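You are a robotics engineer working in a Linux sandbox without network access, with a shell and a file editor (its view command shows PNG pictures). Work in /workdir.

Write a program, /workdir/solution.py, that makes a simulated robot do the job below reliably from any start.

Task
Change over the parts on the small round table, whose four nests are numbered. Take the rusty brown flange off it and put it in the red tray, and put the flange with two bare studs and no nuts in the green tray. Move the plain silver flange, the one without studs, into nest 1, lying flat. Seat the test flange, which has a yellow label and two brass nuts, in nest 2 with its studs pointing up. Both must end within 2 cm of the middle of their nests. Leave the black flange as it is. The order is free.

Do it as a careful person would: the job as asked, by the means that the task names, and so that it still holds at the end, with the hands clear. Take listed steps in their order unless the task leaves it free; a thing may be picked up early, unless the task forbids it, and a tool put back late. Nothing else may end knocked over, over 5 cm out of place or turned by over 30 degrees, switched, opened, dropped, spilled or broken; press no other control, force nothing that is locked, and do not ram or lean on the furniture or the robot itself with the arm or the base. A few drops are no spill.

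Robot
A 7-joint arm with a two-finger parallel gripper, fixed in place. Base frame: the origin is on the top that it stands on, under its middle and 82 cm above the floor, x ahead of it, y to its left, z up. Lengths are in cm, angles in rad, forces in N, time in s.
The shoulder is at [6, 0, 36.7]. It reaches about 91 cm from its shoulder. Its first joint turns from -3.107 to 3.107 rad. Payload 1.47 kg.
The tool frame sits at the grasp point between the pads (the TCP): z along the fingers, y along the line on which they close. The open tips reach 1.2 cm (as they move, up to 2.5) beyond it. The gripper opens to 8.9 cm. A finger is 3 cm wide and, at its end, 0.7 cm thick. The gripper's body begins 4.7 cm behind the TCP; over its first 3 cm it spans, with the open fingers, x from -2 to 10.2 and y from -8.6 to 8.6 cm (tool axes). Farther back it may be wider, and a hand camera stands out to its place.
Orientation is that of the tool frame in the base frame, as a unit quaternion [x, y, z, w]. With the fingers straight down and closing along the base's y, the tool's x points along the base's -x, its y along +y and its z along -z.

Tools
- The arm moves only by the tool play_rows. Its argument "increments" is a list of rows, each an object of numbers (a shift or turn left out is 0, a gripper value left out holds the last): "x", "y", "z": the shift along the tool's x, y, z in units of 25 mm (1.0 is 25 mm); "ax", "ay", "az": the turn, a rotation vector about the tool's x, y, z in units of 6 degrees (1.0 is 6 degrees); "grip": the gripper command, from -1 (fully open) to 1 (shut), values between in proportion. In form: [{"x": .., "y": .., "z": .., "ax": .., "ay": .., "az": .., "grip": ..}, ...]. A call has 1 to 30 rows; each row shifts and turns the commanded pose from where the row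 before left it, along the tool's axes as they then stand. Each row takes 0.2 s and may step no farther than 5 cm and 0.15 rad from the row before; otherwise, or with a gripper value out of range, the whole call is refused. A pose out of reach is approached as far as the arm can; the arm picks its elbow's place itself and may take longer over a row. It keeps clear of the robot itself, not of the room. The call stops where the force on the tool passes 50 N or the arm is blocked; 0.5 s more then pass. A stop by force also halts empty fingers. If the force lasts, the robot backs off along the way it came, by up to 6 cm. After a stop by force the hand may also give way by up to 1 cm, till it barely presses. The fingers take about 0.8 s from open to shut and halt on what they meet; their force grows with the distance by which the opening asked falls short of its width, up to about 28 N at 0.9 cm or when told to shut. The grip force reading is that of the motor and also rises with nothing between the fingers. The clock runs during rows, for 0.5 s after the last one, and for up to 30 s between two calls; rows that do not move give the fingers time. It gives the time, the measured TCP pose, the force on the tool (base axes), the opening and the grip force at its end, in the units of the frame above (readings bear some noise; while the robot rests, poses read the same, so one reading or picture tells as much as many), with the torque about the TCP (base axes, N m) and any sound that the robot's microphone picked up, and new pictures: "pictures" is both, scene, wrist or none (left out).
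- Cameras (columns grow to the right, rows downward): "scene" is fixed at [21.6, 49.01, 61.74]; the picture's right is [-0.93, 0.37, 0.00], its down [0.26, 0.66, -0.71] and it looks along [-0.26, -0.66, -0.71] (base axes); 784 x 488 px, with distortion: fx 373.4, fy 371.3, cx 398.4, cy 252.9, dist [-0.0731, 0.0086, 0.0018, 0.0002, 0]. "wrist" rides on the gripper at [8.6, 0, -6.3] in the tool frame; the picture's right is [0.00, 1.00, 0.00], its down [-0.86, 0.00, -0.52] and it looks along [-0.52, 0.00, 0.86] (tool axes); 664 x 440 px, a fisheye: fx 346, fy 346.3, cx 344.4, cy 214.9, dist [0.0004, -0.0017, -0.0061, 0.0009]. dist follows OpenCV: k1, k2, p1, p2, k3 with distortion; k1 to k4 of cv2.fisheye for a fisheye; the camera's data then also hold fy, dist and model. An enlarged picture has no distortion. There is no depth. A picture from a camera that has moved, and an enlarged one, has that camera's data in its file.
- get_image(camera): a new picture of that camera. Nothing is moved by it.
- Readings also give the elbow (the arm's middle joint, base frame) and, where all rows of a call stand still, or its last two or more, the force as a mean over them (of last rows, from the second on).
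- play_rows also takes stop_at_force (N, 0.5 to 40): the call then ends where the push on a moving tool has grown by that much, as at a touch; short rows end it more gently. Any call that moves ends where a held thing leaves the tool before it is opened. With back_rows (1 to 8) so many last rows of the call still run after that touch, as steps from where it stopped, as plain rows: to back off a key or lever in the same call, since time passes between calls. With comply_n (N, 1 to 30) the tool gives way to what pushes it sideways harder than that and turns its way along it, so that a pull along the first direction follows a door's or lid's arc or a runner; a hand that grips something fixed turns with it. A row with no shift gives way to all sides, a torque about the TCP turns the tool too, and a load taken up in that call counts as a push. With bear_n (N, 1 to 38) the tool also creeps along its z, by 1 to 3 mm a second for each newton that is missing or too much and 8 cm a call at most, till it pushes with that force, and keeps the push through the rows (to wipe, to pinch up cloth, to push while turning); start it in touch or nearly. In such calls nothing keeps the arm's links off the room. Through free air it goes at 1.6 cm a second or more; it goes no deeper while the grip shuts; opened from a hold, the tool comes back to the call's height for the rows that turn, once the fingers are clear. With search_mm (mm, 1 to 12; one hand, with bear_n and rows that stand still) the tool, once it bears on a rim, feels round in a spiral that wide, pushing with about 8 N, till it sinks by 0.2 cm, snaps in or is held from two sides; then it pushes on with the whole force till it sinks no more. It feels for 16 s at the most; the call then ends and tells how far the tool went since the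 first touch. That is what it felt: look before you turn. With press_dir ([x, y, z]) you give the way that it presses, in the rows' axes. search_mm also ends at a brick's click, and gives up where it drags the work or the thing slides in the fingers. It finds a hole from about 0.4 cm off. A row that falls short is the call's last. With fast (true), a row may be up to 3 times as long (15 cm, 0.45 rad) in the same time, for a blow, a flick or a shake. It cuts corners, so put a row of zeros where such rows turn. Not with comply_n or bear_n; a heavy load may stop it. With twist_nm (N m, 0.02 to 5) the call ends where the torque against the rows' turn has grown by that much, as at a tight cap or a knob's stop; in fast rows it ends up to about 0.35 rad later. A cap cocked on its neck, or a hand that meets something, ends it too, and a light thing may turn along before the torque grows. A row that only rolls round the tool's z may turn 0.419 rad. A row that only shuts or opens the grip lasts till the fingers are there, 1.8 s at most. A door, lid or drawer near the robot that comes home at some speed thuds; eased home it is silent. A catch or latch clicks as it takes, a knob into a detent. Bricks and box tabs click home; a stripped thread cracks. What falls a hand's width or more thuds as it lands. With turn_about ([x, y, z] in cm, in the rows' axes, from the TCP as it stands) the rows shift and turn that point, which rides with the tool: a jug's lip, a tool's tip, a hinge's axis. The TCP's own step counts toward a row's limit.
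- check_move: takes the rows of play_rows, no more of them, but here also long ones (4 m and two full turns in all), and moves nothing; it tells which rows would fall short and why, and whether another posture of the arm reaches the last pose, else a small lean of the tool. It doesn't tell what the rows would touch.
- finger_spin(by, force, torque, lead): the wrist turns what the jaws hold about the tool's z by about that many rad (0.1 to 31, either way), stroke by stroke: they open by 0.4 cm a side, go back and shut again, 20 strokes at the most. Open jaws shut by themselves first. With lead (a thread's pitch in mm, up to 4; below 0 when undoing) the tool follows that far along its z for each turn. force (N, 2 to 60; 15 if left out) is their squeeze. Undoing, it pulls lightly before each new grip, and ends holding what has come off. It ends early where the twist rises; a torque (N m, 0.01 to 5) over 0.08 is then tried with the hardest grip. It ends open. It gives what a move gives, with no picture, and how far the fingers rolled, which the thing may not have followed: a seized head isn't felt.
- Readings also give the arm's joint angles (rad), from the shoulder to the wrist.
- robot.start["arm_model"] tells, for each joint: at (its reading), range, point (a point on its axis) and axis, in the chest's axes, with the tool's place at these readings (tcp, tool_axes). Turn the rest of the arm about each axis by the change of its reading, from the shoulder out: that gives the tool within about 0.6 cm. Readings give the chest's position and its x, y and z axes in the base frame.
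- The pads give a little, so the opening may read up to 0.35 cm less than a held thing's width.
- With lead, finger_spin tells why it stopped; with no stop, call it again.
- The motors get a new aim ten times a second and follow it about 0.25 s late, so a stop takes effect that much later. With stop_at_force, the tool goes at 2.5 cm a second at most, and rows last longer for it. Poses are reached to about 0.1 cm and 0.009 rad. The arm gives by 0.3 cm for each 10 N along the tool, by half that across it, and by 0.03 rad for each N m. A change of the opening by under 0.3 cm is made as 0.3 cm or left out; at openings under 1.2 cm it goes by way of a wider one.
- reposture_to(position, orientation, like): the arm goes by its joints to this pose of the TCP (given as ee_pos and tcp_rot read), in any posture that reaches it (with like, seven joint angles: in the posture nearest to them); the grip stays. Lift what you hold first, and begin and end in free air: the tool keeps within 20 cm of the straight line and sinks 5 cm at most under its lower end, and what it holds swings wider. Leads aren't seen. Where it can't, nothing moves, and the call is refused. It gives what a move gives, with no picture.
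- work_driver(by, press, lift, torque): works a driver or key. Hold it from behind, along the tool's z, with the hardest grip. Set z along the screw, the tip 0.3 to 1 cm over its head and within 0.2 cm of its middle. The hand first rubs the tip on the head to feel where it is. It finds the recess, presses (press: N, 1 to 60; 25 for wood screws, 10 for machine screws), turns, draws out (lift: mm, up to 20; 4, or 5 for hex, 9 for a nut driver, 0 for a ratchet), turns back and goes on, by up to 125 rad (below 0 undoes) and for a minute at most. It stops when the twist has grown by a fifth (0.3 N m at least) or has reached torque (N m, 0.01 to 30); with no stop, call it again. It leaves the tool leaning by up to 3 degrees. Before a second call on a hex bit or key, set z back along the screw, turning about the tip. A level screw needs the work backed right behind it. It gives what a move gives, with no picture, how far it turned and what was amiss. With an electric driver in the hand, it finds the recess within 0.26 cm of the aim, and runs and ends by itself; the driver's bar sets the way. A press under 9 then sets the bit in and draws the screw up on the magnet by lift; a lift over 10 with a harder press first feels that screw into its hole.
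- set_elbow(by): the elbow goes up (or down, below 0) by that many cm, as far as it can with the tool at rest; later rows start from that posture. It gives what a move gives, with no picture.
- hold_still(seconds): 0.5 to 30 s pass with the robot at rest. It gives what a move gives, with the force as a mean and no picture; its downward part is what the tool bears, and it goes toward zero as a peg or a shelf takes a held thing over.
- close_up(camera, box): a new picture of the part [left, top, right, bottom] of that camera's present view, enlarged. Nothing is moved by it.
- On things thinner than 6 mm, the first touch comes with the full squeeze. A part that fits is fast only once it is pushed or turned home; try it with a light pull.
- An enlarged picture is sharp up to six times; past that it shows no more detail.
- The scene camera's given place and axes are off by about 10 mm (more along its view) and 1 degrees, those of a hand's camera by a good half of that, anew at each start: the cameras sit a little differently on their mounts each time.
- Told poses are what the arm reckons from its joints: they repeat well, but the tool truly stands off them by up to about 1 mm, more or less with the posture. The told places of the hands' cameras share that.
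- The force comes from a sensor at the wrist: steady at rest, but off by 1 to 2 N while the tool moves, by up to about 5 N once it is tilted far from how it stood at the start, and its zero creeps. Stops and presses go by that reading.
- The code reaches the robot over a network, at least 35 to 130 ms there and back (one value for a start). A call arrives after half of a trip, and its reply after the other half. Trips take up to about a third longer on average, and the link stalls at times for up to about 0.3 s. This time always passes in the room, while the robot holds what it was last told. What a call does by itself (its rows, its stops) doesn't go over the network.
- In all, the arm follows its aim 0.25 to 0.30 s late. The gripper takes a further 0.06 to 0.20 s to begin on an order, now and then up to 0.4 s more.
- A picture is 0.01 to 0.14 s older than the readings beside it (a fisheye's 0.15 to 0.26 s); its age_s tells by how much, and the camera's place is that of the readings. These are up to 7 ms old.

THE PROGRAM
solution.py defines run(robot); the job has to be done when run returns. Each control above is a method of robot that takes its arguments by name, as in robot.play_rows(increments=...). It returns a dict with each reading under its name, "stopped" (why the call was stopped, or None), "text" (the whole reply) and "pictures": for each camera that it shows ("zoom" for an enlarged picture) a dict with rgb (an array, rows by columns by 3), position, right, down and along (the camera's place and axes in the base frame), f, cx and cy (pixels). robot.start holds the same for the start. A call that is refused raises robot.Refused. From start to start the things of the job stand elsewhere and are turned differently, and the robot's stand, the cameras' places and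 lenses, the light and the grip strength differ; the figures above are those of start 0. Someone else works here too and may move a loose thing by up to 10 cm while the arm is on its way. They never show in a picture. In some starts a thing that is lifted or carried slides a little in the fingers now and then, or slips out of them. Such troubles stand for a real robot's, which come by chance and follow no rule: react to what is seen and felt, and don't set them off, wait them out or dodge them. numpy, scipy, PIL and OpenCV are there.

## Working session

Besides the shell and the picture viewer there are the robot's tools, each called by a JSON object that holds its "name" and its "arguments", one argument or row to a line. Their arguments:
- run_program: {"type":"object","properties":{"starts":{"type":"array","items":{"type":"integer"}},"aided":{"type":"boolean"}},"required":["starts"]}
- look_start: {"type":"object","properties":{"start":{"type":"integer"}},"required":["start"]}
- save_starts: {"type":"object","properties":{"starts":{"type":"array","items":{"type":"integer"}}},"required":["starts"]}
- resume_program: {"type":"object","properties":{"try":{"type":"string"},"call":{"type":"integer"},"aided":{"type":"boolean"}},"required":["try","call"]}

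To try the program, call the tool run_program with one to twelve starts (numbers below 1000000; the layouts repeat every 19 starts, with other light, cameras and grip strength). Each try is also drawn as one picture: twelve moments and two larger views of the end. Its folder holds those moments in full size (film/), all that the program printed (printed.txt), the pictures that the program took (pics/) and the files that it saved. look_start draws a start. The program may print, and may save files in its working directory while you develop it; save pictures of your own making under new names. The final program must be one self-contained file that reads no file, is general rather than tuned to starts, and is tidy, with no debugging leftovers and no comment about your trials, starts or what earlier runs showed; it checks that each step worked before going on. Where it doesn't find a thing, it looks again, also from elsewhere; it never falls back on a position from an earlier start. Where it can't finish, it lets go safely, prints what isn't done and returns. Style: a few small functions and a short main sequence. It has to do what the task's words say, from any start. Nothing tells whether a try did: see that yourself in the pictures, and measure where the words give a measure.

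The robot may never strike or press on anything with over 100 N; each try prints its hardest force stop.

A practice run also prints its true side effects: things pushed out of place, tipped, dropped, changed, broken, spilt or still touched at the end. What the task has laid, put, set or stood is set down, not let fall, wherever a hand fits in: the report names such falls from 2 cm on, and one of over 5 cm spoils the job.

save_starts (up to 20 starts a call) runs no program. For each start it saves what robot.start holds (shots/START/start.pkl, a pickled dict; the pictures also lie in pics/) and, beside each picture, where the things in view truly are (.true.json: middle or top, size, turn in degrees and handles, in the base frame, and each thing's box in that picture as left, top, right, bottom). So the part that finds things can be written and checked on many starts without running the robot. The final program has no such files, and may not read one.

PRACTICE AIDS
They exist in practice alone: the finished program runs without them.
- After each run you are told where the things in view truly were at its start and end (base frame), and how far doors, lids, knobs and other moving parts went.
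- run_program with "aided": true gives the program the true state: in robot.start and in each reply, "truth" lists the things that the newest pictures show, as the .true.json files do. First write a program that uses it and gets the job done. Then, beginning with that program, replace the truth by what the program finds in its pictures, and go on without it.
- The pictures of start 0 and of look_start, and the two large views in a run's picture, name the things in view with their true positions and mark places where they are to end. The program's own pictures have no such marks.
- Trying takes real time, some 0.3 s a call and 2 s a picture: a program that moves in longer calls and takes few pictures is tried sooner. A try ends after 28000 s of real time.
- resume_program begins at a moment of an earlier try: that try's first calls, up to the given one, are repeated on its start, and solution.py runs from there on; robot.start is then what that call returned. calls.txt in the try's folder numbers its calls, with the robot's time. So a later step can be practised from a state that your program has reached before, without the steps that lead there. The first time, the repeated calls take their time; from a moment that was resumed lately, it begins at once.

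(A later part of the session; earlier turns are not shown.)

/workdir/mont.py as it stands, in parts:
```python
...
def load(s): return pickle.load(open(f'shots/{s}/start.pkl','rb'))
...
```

View /workdir/v/m0.png

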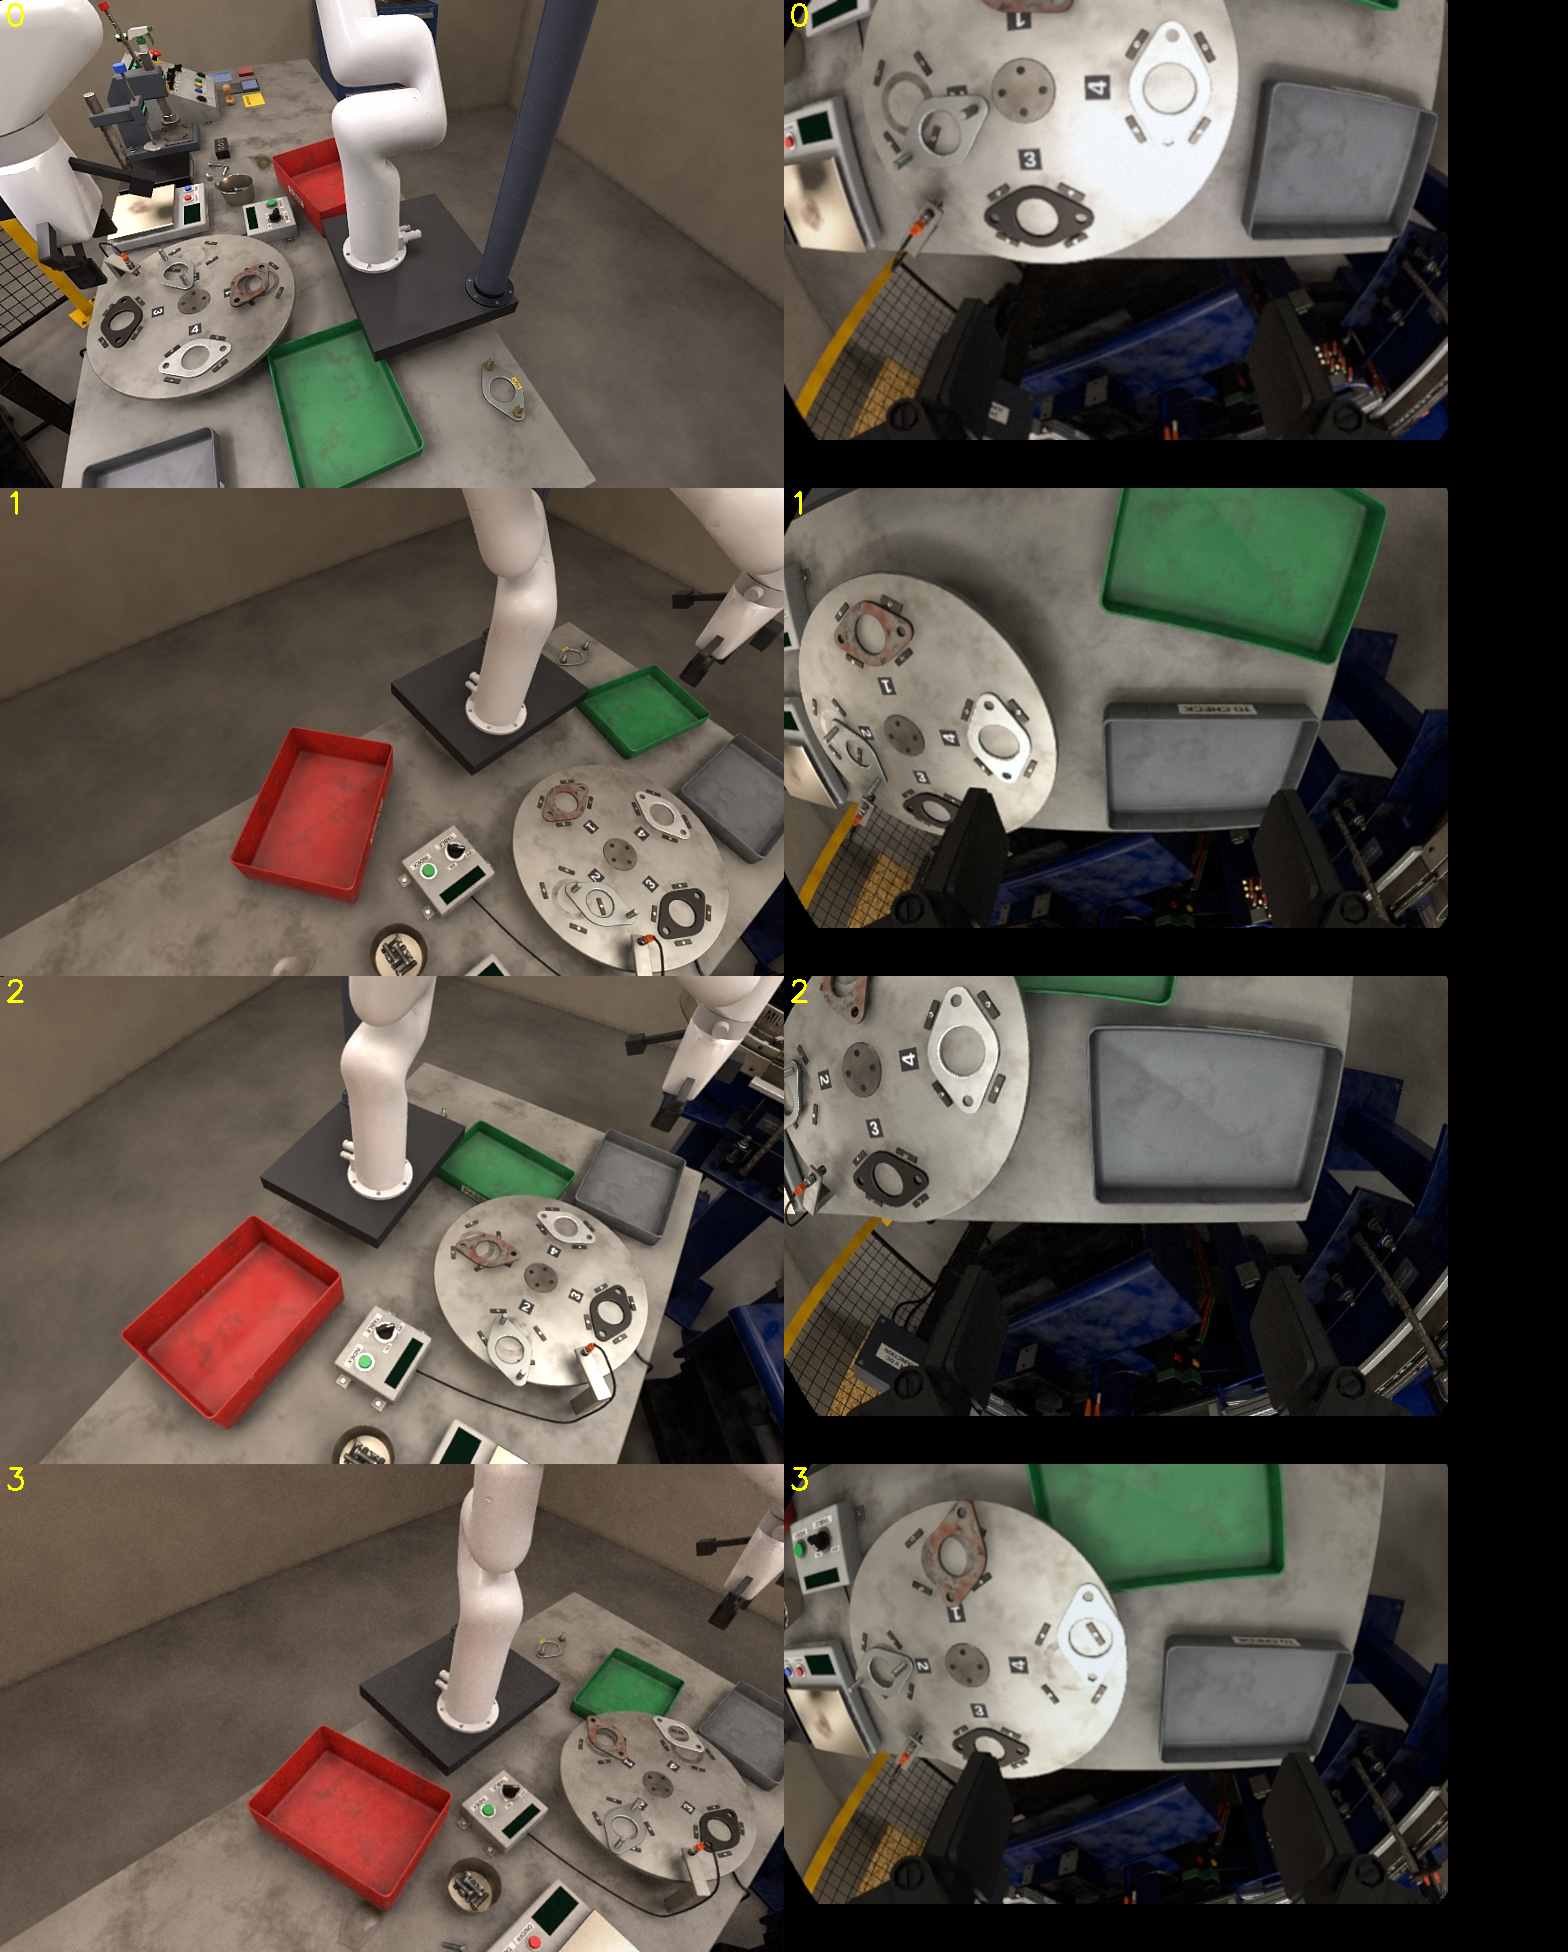

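View /workdir/v/m4.png

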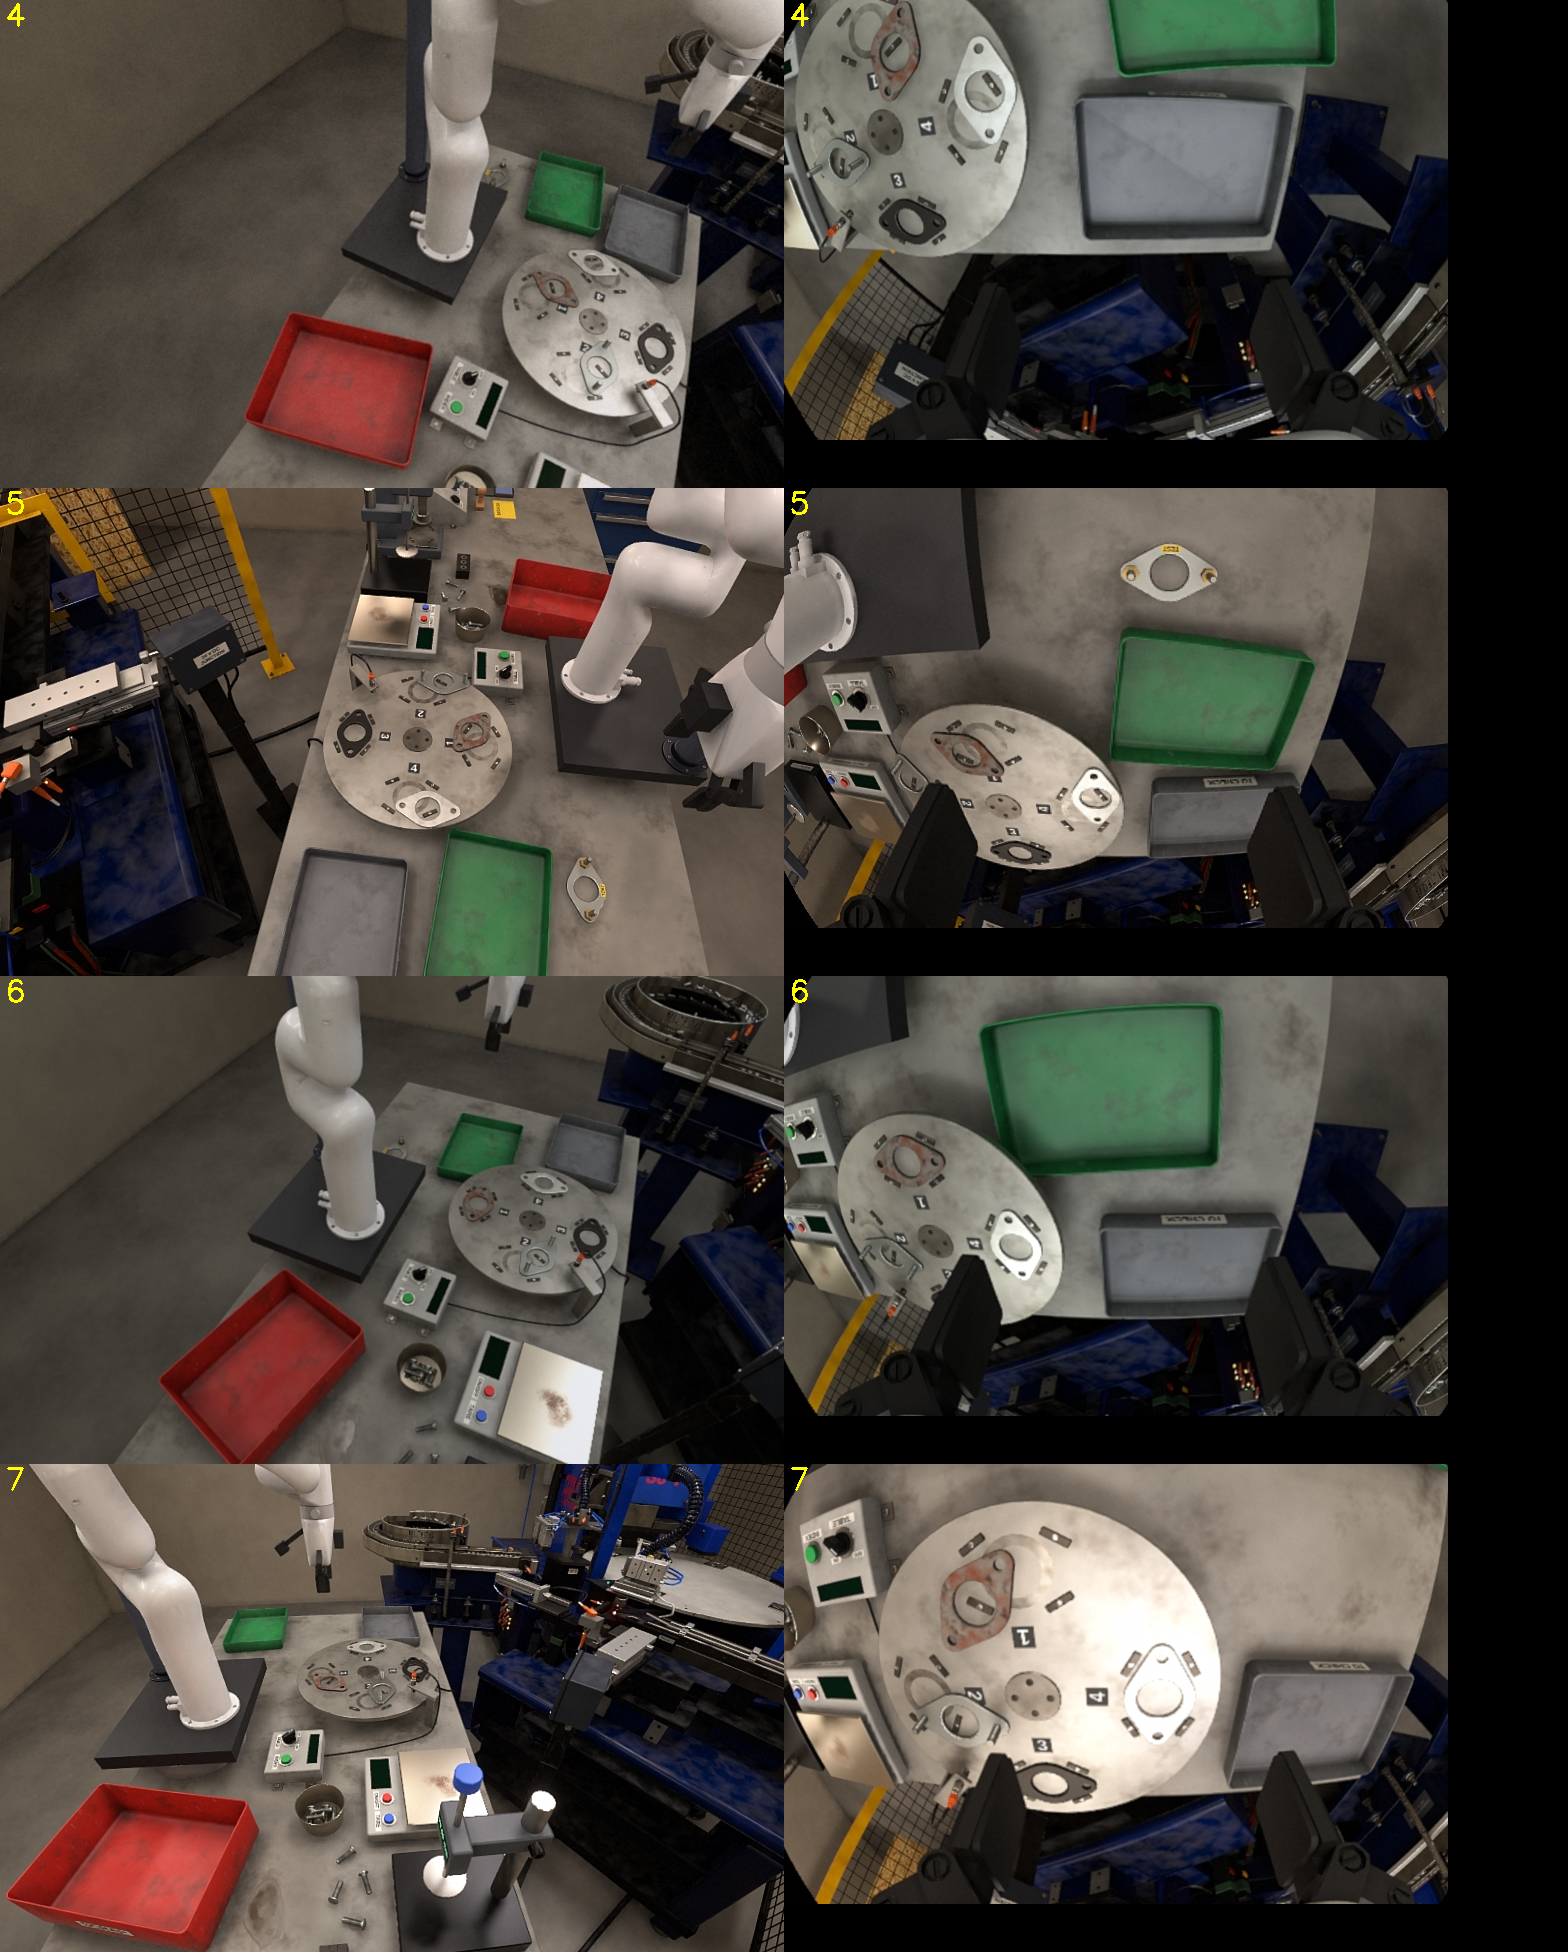

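View /workdir/v/m12.png

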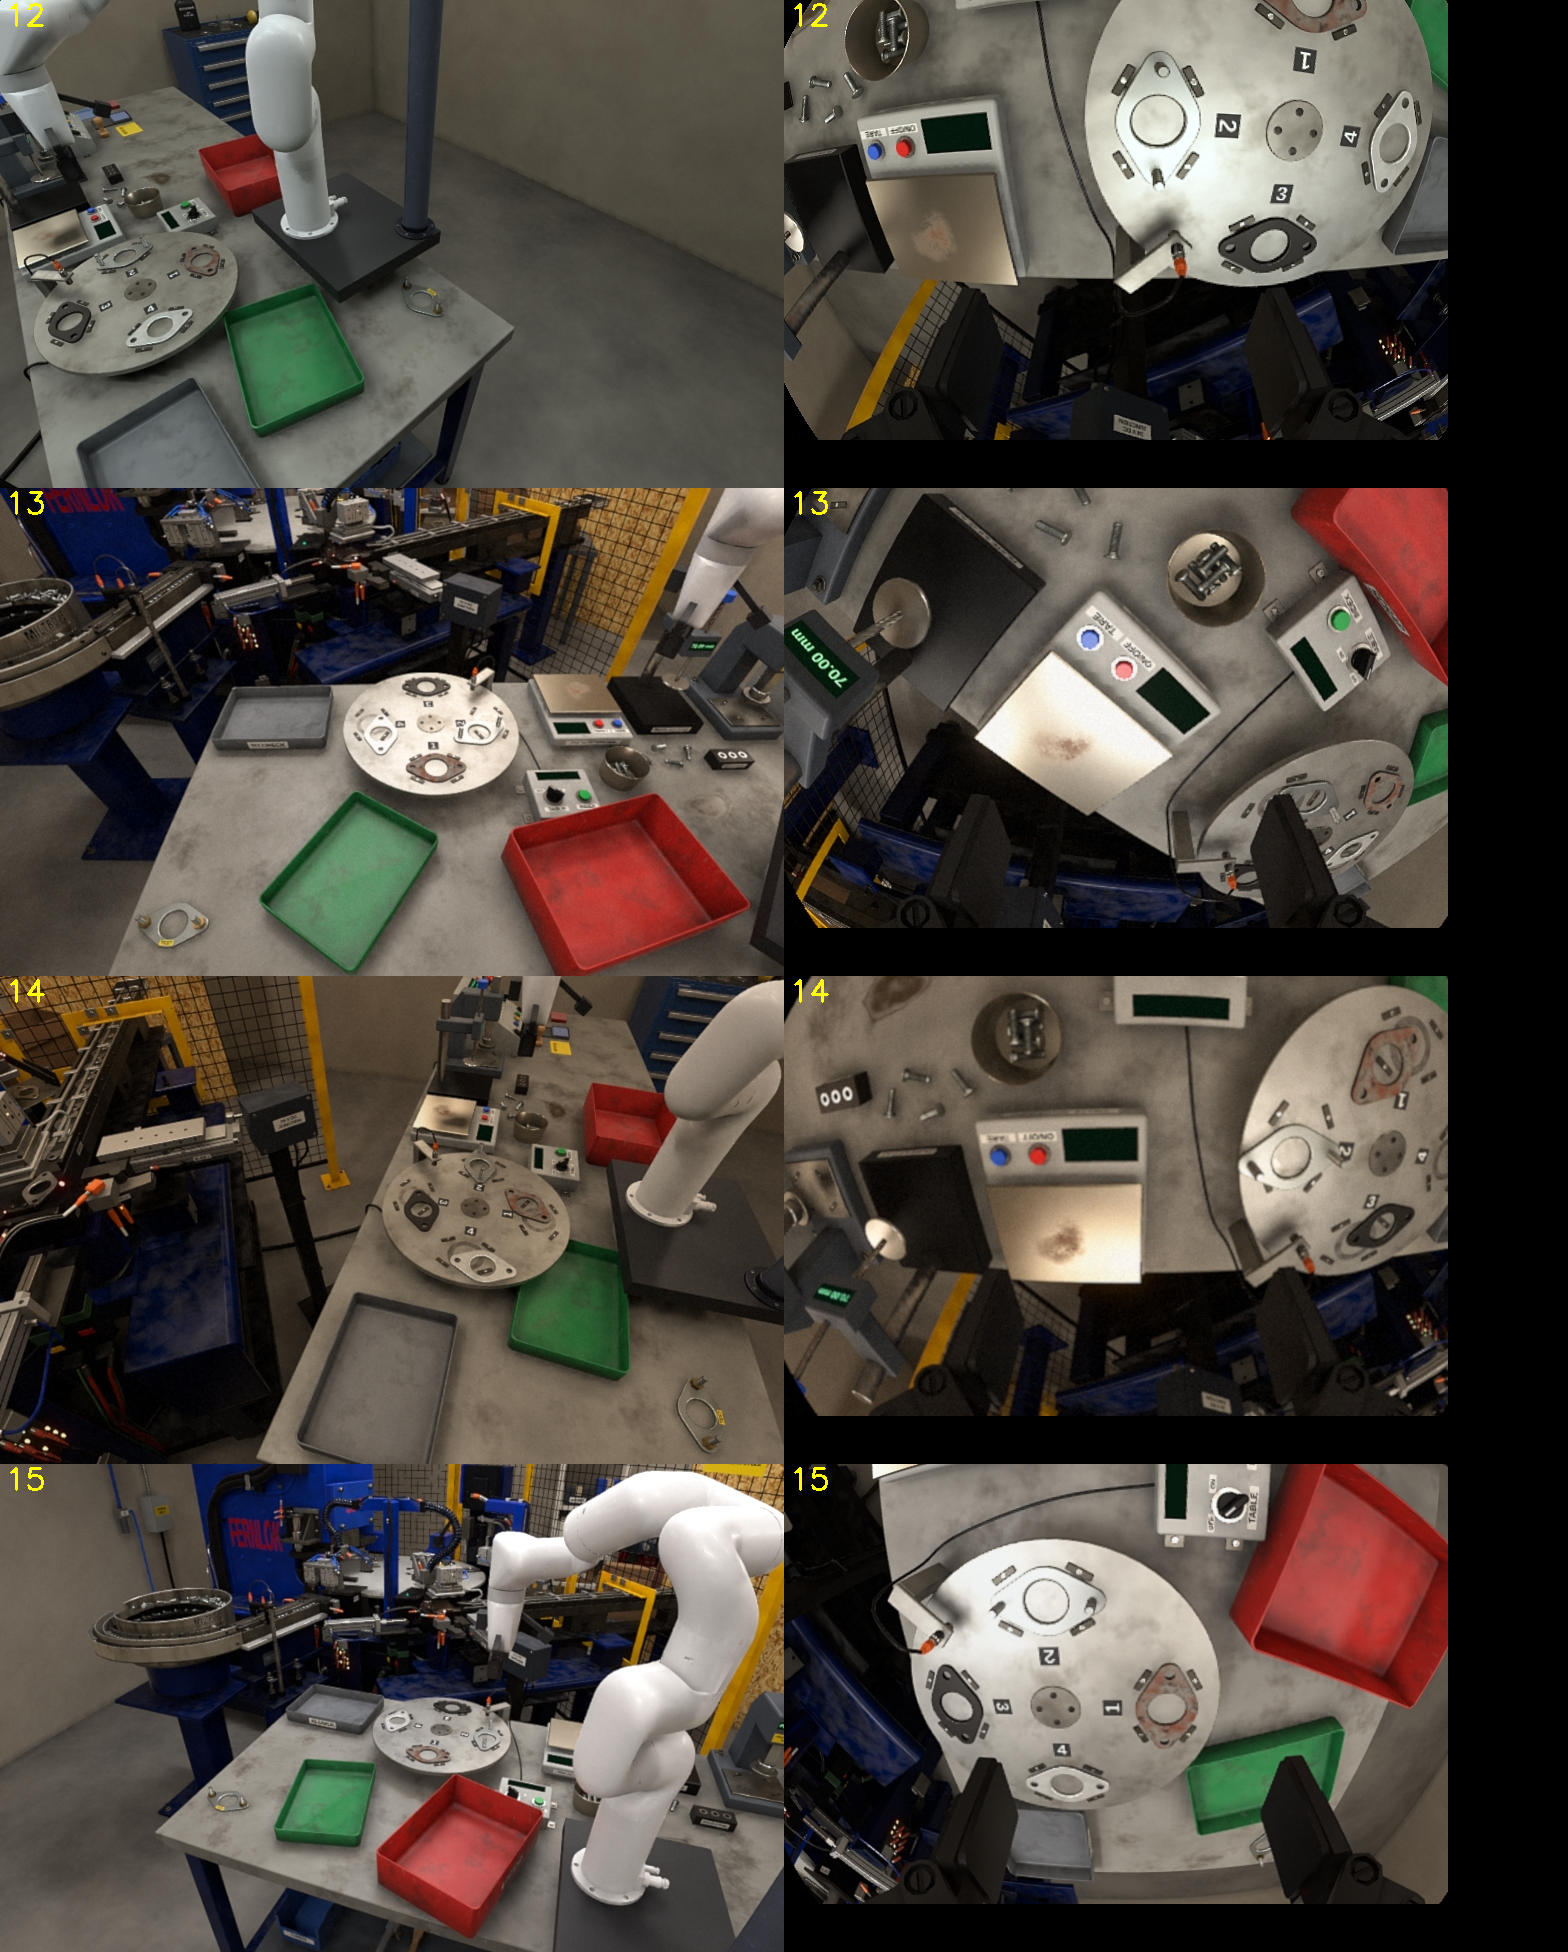

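View /workdir/v/m16.png

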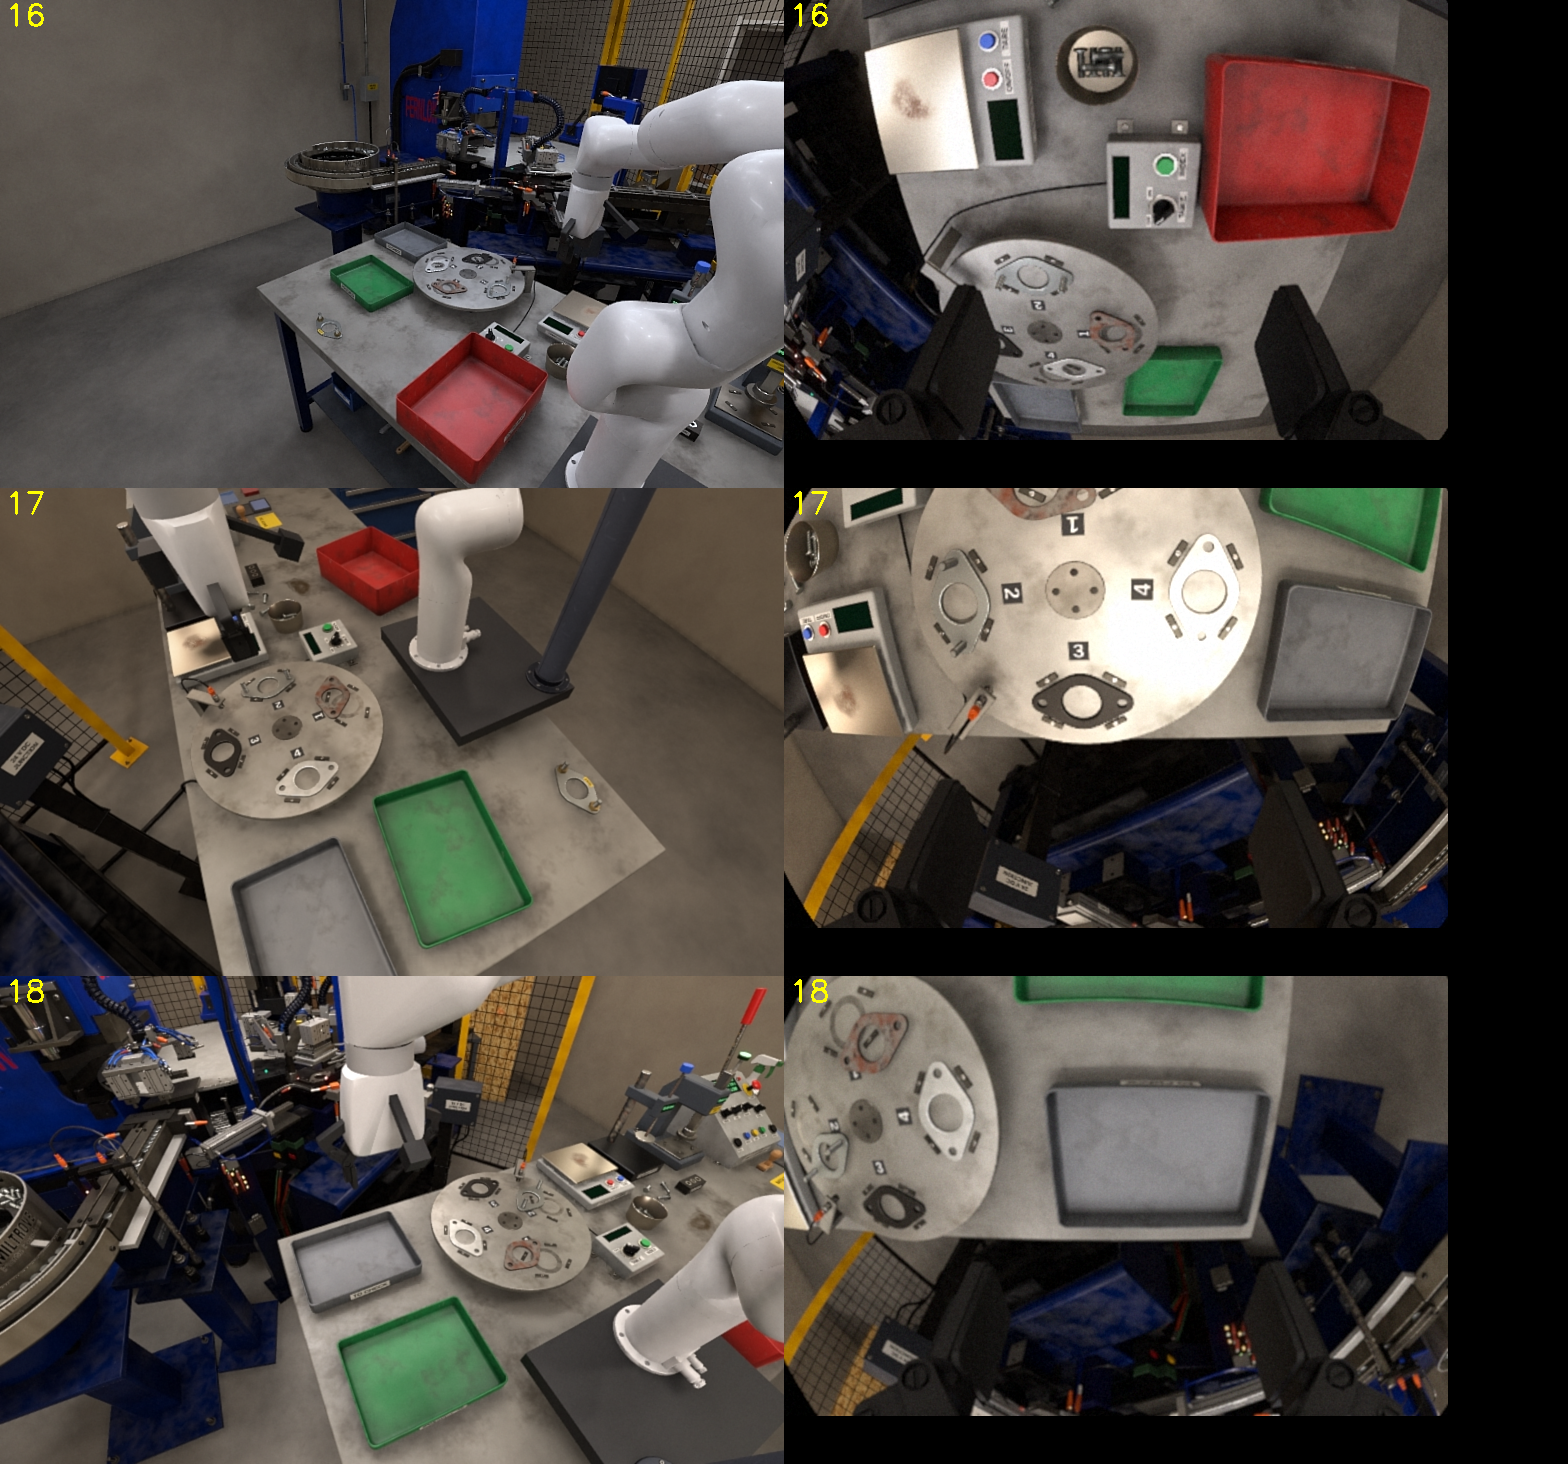

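{"name": "save_starts", "arguments": {
  "starts": [19,20,21,22,23,24,25,26,27,28,29,30,31,32,33,34,35,36,37,51]
}}

```text
shots/19: start.pkl, pics/000_scene.true.json, pics/000_wrist.true.json
shots/20: start.pkl, pics/000_scene.true.json, pics/000_wrist.true.json
shots/21: start.pkl, pics/000_scene.true.json, pics/000_wrist.true.json
shots/22: start.pkl, pics/000_scene.true.json, pics/000_wrist.true.json
shots/23: start.pkl, pics/000_scene.true.json, pics/000_wrist.true.json
shots/24: start.pkl, pics/000_scene.true.json, pics/000_wrist.true.json
shots/25: start.pkl, pics/000_scene.true.json, pics/000_wrist.true.json
shots/26: start.pkl, pics/000_scene.true.json, pics/000_wrist.true.json
shots/27: start.pkl, pics/000_scene.true.json, pics/000_wrist.true.json
shots/28: start.pkl, pics/000_scene.true.json, pics/000_wrist.true.json
shots/29: start.pkl, pics/000_scene.true.json, pics/000_wrist.true.json
shots/30: start.pkl, pics/000_scene.true.json, pics/000_wrist.true.json
shots/31: start.pkl, pics/000_scene.true.json, pics/000_wrist.true.json
shots/32: start.pkl, pics/000_scene.true.json, pics/000_wrist.true.json
shots/33: start.pkl, pics/000_scene.true.json, pics/000_wrist.true.json
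shots/34: start.pkl, pics/000_scene.true.json, pics/000_wrist.true.json
shots/35: start.pkl, pics/000_scene.true.json, pics/000_wrist.true.json
shots/36: start.pkl, pics/000_scene.true.json, pics/000_wrist.true.json
shots/37: start.pkl, pics/000_scene.true.json, pics/000_wrist.true.json
shots/51: start.pkl, pics/000_scene.true.json, pics/000_wrist.true.json
```

```bash
cd /workdir; python3 - <<'E'
import json,pickle,numpy as np,glob,os
for s in sorted([int(x) for x in os.listdir('shots')],key=lambda s:(s%19,s)):
    d=pickle.load(open(f'/workdir/shots/{s}/start.pkl','rb'))
    T={}
    for c in ('scene','wrist'):
      for t in json.load(open(f'/workdir/shots/{s}/pics/000_{c}.true.json'))['things']:
        T[t['name']]=t
    def f(n):
        if n not in T: return '?'
        t=T[n];p=t.get('centre',t.get('top'));return f"{p[0]:.0f},{p[1]:.0f}/{t.get('yaw',0):.0f} r{np.hypot(p[0]-6,p[1]):.0f}"
    print(s%19,s,d['chest position'][:2],d['arm_model']['point'][0][:2],'|',' | '.join(f(n) for n in ['small round table','rusty flange','bare studded flange','zinc-plated flange','studded test flange','red scrap tray','green tray']), d['pictures']['scene']['position'].round(0), round(d['pictures']['scene']['f']), round(d['pictures']['wrist']['f']))
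E
```

```text
0 0 [0.02, -0.0] [6.0, 0.0] | 42,-2/0 r36 | 31,-3/-126 r25 | 45,-11/116 r40 | 42,10/180 r37 | -6,32/-90 r34 | 6,-34/104 r34 | 21,23/-88 r28 [22. 49. 62.] 373 346
0 19 [-0.02, -0.01] [6.0, 0.0] | 42,-2/0 r36 | 31,-3/-126 r25 | 45,-11/116 r40 | 42,10/180 r37 | -6,32/-90 r34 | ? | 21,23/-88 r28 [ 6. 49. 62.] 367 346
1 1 [-0.0, 0.02] [6.0, 0.0] | 42,-2/0 r36 | 29,-2/-90 r23 | 45,-12/-154 r41 | 42,10/180 r37 | -1,39/-90 r39 | 2,-40/132 r40 | 22,36/-101 r39 [ 39. -49.  77.] 417 346
1 20 [-0.0, 0.01] [6.0, 0.0] | 42,-2/0 r36 | 29,-2/-90 r23 | 45,-12/-154 r41 | 42,10/180 r37 | -1,39/-90 r39 | ? | 22,36/-101 r39 [40. 64. 61.] 443 346
2 2 [0.01, 0.02] [6.0, 0.0] | 42,-2/0 r36 | 31,-3/20 r25 | 42,-18/131 r40 | 42,10/180 r37 | 4,27/-90 r27 | 0,-36/-94 r36 | 25,21/-8 r28 [ 40. -49.  77.] 452 346
2 21 [-0.01, 0.01] [6.0, 0.0] | 42,-2/0 r36 | 31,-3/20 r25 | 42,-18/131 r40 | 42,10/180 r37 | 4,27/-90 r27 | 0,-36/-94 r36 | 25,21/-8 r28 [40. 64. 61.] 352 346
3 3 [-0.01, 0.03] [6.0, 0.0] | 42,18/0 r40 | 28,19/-18 r29 | 42,4/-77 r36 | 38,33/180 r46 | 0,41/-90 r42 | 7,-31/-162 r31 | 24,40/-82 r44 [ 39. -49.  77.] 434 346
3 22 [-0.0, 0.0] [6.0, 0.0] | 42,18/0 r40 | 28,19/-18 r29 | 42,4/-77 r36 | 38,33/180 r46 | 0,41/-90 r42 | 7,-31/-162 r31 | 24,40/-82 r44 [39. 49. 77.] 386 346
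4 4 [0.03, -0.0] [6.0, 0.0] | 42,-2/0 r36 | 32,2/158 r26 | 44,-12/90 r40 | 38,12/180 r35 | 8,36/-90 r36 | 3,-38/-165 r38 | 27,38/-83 r43 [ 22. -49.  77.] 379 346
4 23 [-0.01, -0.03] [6.0, 0.0] | 42,-2/0 r36 | 32,2/158 r26 | 44,-12/90 r40 | 38,12/180 r35 | 8,36/-90 r36 | 3,-38/-165 r38 | 27,38/-83 r43 [ 39. -64.  77.] 344 346
5 5 [0.01, 0.01] [6.0, 0.0] | ? | 31,14/-122 r29 | 37,2/-179 r31 | 38,32/180 r46 | 8,42/-90 r42 | ? | 26,48/84 r52 [40. 64. 77.] 413 346
5 24 [-0.0, -0.01] [6.0, 0.0] | 42,18/0 r40 | 31,14/-122 r29 | 37,2/-179 r31 | 38,32/180 r46 | 8,42/-90 r42 | ? | 26,48/84 r52 [40. 64. 77.] 377 346
6 6 [-0.0, 0.02] [6.0, 0.0] | 42,18/0 r40 | 29,18/-90 r29 | 45,8/69 r40 | 42,30/180 r47 | 0,33/-90 r34 | 5,-34/-105 r34 | 23,42/93 r46 [ 40. -49.  77.] 416 346
6 25 [0.01, -0.01] [6.0, 0.0] | 42,18/0 r40 | 29,18/-90 r29 | 45,8/69 r40 | 42,30/180 r47 | 0,33/-90 r34 | ? | 23,42/93 r46 [ 6. 50. 61.] 323 346
7 7 [0.0, -0.0] [6.0, 0.0] | 42,18/0 r40 | 31,13/-41 r29 | 44,8/-97 r39 | 42,30/180 r47 | 5,26/-90 r26 | 2,-32/-12 r32 | 3,56/-86 r56 [ 40. -64.  61.] 356 346
7 26 [-0.01, -0.01] [6.0, 0.0] | 42,18/0 r40 | 31,13/-41 r29 | 44,8/-97 r39 | 42,30/180 r47 | 5,26/-90 r26 | 2,-32/-12 r32 | 3,56/-86 r56 [22. 64. 77.] 323 346
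8 8 [0.01, -0.0] [6.0, 0.0] | 42,2/0 r36 | 32,3/58 r26 | 41,-10/0 r37 | 42,15/180 r39 | -6,40/-90 r41 | ? | 24,33/62 r38 [ 5. 64. 62.] 358 346
8 27 [0.02, 0.01] [6.0, 0.0] | 42,2/0 r36 | 32,3/58 r26 | 41,-10/0 r37 | 42,15/180 r39 | -6,40/-90 r41 | ? | 24,33/62 r38 [ 5. 64. 62.] 360 346
9 9 [0.01, -0.0] [6.0, 0.0] | 42,-2/0 r36 | 33,-2/51 r27 | 41,-15/0 r38 | 42,10/180 r37 | 8,28/-90 r28 | 4,-47/63 r47 | 27,24/-79 r32 [22. 64. 77.] 420 346
9 28 [0.0, 0.0] [6.0, 0.0] | 42,-2/0 r36 | 33,-2/51 r27 | 41,-15/0 r38 | 42,10/180 r37 | 8,28/-90 r28 | ? | 27,24/-79 r32 [22. 64. 77.] 408 346
10 10 [0.01, 0.03] [6.0, 0.0] | 42,-2/0 r36 | 32,-2/-52 r26 | 41,-15/0 r38 | 45,12/-180 r41 | -5,40/-90 r41 | 4,-50/50 r50 | 26,35/-101 r40 [39. 64. 78.] 361 346
10 29 [0.01, -0.0] [6.0, 0.0] | 42,-2/0 r36 | 32,-2/-52 r26 | 41,-15/0 r38 | 45,12/-180 r41 | -5,40/-90 r41 | 4,-50/50 r50 | 26,35/-101 r40 [40. 64. 78.] 388 346
11 11 [0.02, 0.01] [6.0, 0.0] | 42,18/0 r40 | 32,14/41 r29 | 41,5/0 r36 | 42,30/180 r47 | 0,44/-90 r44 | ? | 22,45/-85 r48 [ 5. 64. 77.] 437 346
11 30 [0.01, -0.0] [6.0, 0.0] | 42,18/0 r40 | 32,14/41 r29 | 41,5/0 r36 | 42,30/180 r47 | 0,44/-90 r44 | 3,-35/105 r36 | 22,45/-85 r48 [40. 64. 61.] 396 346
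12 12 [0.0, -0.01] [6.0, 0.0] | 42,-8/0 r36 | 29,-8/-90 r24 | 41,-20/0 r41 | 42,5/180 r36 | -3,27/-90 r29 | ? | 25,21/-104 r29 [39. 64. 62.] 391 346
12 31 [0.01, 0.0] [6.0, 0.0] | ? | 29,-8/-90 r24 | 41,-20/0 r41 | 42,5/180 r36 | -3,27/-90 r29 | 1,-41/-96 r41 | 25,21/-104 r29 [23. 64. 62.] 345 346
13 13 [-0.0, -0.01] [6.0, 0.0] | ? | 68,27/-135 r68 | 68,14/66 r63 | 82,28/135 r81 | 80,78/-135 r108 | 33,24/58 r36 | 66,51/101 r79 [41. 64. 62.] 376 346
13 32 [-0.0, -0.01] [6.0, 0.0] | ? | 68,27/-135 r68 | 68,14/66 r63 | 82,28/135 r81 | 80,78/-135 r108 | 33,24/58 r36 | 66,51/101 r79 [41. 64. 62.] 450 346
13 51 [0.01, 0.0] [6.0, 0.0] | ? | 68,27/-135 r68 | 68,14/66 r63 | 82,28/135 r81 | 80,78/-135 r108 | 33,24/58 r36 | 66,51/101 r79 [23. 64. 78.] 421 346
14 14 [-0.0, -0.0] [6.0, 0.0] | ? | 31,4/139 r26 | 42,-6/98 r37 | 38,22/180 r39 | 1,37/-90 r37 | 4,-38/-92 r38 | 21,21/-95 r26 [40. 64. 61.] 390 346
14 33 [0.0, -0.01] [6.0, 0.0] | 42,8/0 r36 | 31,4/139 r26 | 42,-6/98 r37 | 38,22/180 r39 | 1,37/-90 r37 | 4,-38/-92 r38 | 21,21/-95 r26 [40. 64. 61.] 430 346
15 15 [0.0, -0.0] [6.0, 0.0] | 48,-42/0 r59 | 48,-29/180 r50 | 35,-41/-90 r50 | 60,-42/90 r68 | 90,-3/180 r84 | 33,-4/-107 r27 | 66,-10/104 r61 [22. 64. 77.] 461 346
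15 34 [0.01, -0.0] [6.0, 0.0] | 48,-42/0 r59 | 48,-29/180 r50 | 35,-41/-90 r50 | 60,-42/90 r68 | 90,-3/180 r84 | 33,-4/-107 r27 | 66,-10/104 r61 [ 5. 49. 61.] 412 346
16 16 [0.01, -0.01] [6.0, 0.0] | ? | 66,-30/26 r68 | 55,-41/-90 r64 | 78,-38/89 r81 | 84,5/180 r78 | 36,-3/-87 r30 | 92,-19/175 r88 [ 6. 49. 77.] 373 346
16 35 [0.0, -0.02] [6.0, 0.0] | ? | 66,-30/26 r68 | 55,-41/-90 r64 | 78,-38/89 r81 | 84,5/180 r78 | 36,-3/-87 r30 | 92,-19/175 r88 [  6. -49.  61.] 407 346
17 17 [-0.02, 0.03] [6.0, 0.0] | 42,2/0 r36 | 31,-1/72 r25 | 42,-10/177 r37 | 42,15/180 r39 | -5,37/-90 r39 | 1,-46/-75 r46 | 25,36/-97 r41 [40. 49. 62.] 357 346
17 36 [0.01, 0.01] [6.0, 0.0] | 42,2/0 r36 | 31,-1/72 r25 | 42,-10/177 r37 | 42,15/180 r39 | -5,37/-90 r39 | 1,-46/-75 r46 | 25,36/-97 r41 [40. 64. 62.] 410 346
18 18 [-0.01, -0.01] [6.0, 0.0] | 42,2/0 r36 | 32,6/105 r27 | 46,-7/115 r40 | 42,15/180 r39 | -0,38/-90 r39 | ? | 22,37/-91 r40 [ 6. 50. 61.] 323 346
18 37 [-0.0, 0.0] [6.0, 0.0] | 42,2/0 r36 | 32,6/105 r27 | 46,-7/115 r40 | 42,15/180 r39 | -0,38/-90 r39 | ? | 22,37/-91 r40 [ 5. 64. 77.] 445 346
```

```bash
cd /workdir; cat > base.py <<'E'
import numpy as np, cv2, pickle
from scipy.spatial.transform import Rotation as Rot
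def down(yaw):
    c,s=np.cos(yaw),np.sin(yaw)
    return np.array([[c,s,0],[s,-c,0],[0,0,-1.]])
def pose(r): return np.array(r['ee_pos'],float),Rot.from_quat(r['tcp_rot']).as_matrix()
def rows_to(p0,R0,p1,R1,step=4.5,turn=0.14,grip=None):
    rv=Rot.from_matrix(R0.T@R1).as_rotvec()
    n=int(max(1,np.ceil(np.linalg.norm(p1-p0)/step),np.ceil(np.linalg.norm(rv)/turn)))
    rows=[];R=R0
    for i in range(n):
        d=R.T@(p1-p0)/n/2.5;a=np.degrees(rv/n)/6
        row=dict(x=d[0],y=d[1],z=d[2],ax=a[0],ay=a[1],az=a[2])
        row={k:float(v) for k,v in row.items()}
        if grip is not None: row['grip']=grip
        rows.append(row);R=R@Rot.from_rotvec(rv/n).as_matrix()
    return rows
class A:
    def __init__(s,robot): s.robot=robot;s.r=robot.start;s.n=0
    def go(s,p,R,step=4.5,grip=None,**kw):
        rows=rows_to(*pose(s.r),np.array(p,float),R,step=step,grip=grip)
        for i in range(0,len(rows),30):
            s.r=s.robot.play_rows(increments=rows[i:i+30],**kw)
        return s.r
    def save(s,r,name):
        pickle.dump(r,open(f'{s.n:03d}_{name}.pkl','wb'));s.n+=1
    def pic(s,cam,name=''):
        r=s.robot.get_image(camera=cam);s.save(r,cam+name);return r
    def zoom(s,cam,box,name=''):
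        r=s.robot.close_up(camera=cam,box=[int(b) for b in box]);s.save(r,'z'+cam+name);return r
def project(c,P):
    P=np.asarray(P,float)-c['position'];x=P@c['right'];y=P@c['down'];z=P@c['along']
    m=c.get('model');fy=c.get('fy',c['f'])
    if m=='fisheye':
        r=np.hypot(x,y)+1e-9;t=np.arctan2(r,z);k=c['dist'];t2=t*t
        s=t*(1+t2*(k[0]+t2*(k[1]+t2*(k[2]+t2*k[3]))))/r;a,b=x*s,y*s
    else:
        a,b=x/z,y/z
        if m=='radial':
            k1,k2,p1,p2,k3=c['dist'];r2=a*a+b*b;g=1+r2*(k1+r2*(k2+r2*k3))
            a,b=a*g+2*p1*a*b+p2*(r2+2*a*a),b*g+p1*(r2+2*b*b)+2*p2*a*b
    return np.stack([c['cx']+c['f']*a,c['cy']+fy*b],-1)
E
cat base.py > solution.py; cat >> solution.py <<'E'
def run(robot):
    a=A(robot)
    T={t['name']:t for t in robot.start['truth']} if isinstance(robot.start['truth'],list) else None
    print(type(robot.start['truth']), robot.start['truth'] if T is None else list(T))
    r=robot.reposture_to(position=[41.5,-2.5,35],orientation=[1,0,0,0],like=[0,0,0,1.2,0,1.2,0]);a.r=r
    print(r['text']);print(r.keys())
    a.pic('scene')
    r=a.go([50,-2.5,33],down(0));print(r['text'])
    r=a.pic('wrist');print(r['text'],r.keys())
    def zoom_at(cam,c,P,half,name):
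        u,v=project(c,P);h,w=c['rgb'].shape[:2]
        z=a.zoom(cam,[max(0,u-half*1.5),max(0,v-half),min(w,u+half*1.5),min(h,v+half)],name)
        print({k:(v if k!='rgb' else v.shape) for k,v in z['pictures']['zoom'].items()})
    for P,n in (([28.7,-2.5,6.8],'n1'),([41.5,-15.3,6.8],'n2'),([54.3,-2.5,6.8],'n3'),([41.5,10.3,6.8],'n4'),([41.5,-2.5,6.8],'hub')):
        a.go([P[0]+8.6,P[1],28],down(0))
        c=a.pic('wrist',n)['pictures']['wrist']
        a.go([P[0]+5,P[1],28],down(0))
        c=a.pic('wrist',n)['pictures']['wrist']
        zoom_at('wrist',c,P,90,n)
    r=a.go([35,20,25],down(0.4));print(r['text'])
    c=a.pic('scene')['pictures']['scene']
    zoom_at('scene',c,[35,20,30],130,'grip')
    for g in (-1,-0.6,-0.3,0,0.5,0.8,1,-1):
        r=robot.play_rows(increments=[dict(grip=g)]);print(g,r['opening'],r['finger_force'],r['time'],r['ee_pos'])
    r=a.go([12,36,25],down(1.4));print(r['text'])
    r=a.go([-6,38,20],down(1.8));print(r['text'])
    c=a.pic('wrist','test')['pictures']['wrist']
    zoom_at('wrist',c,[-6.1,31.6,1],70,'test')
    a.pic('scene')
E
```

```text
(no output)
```

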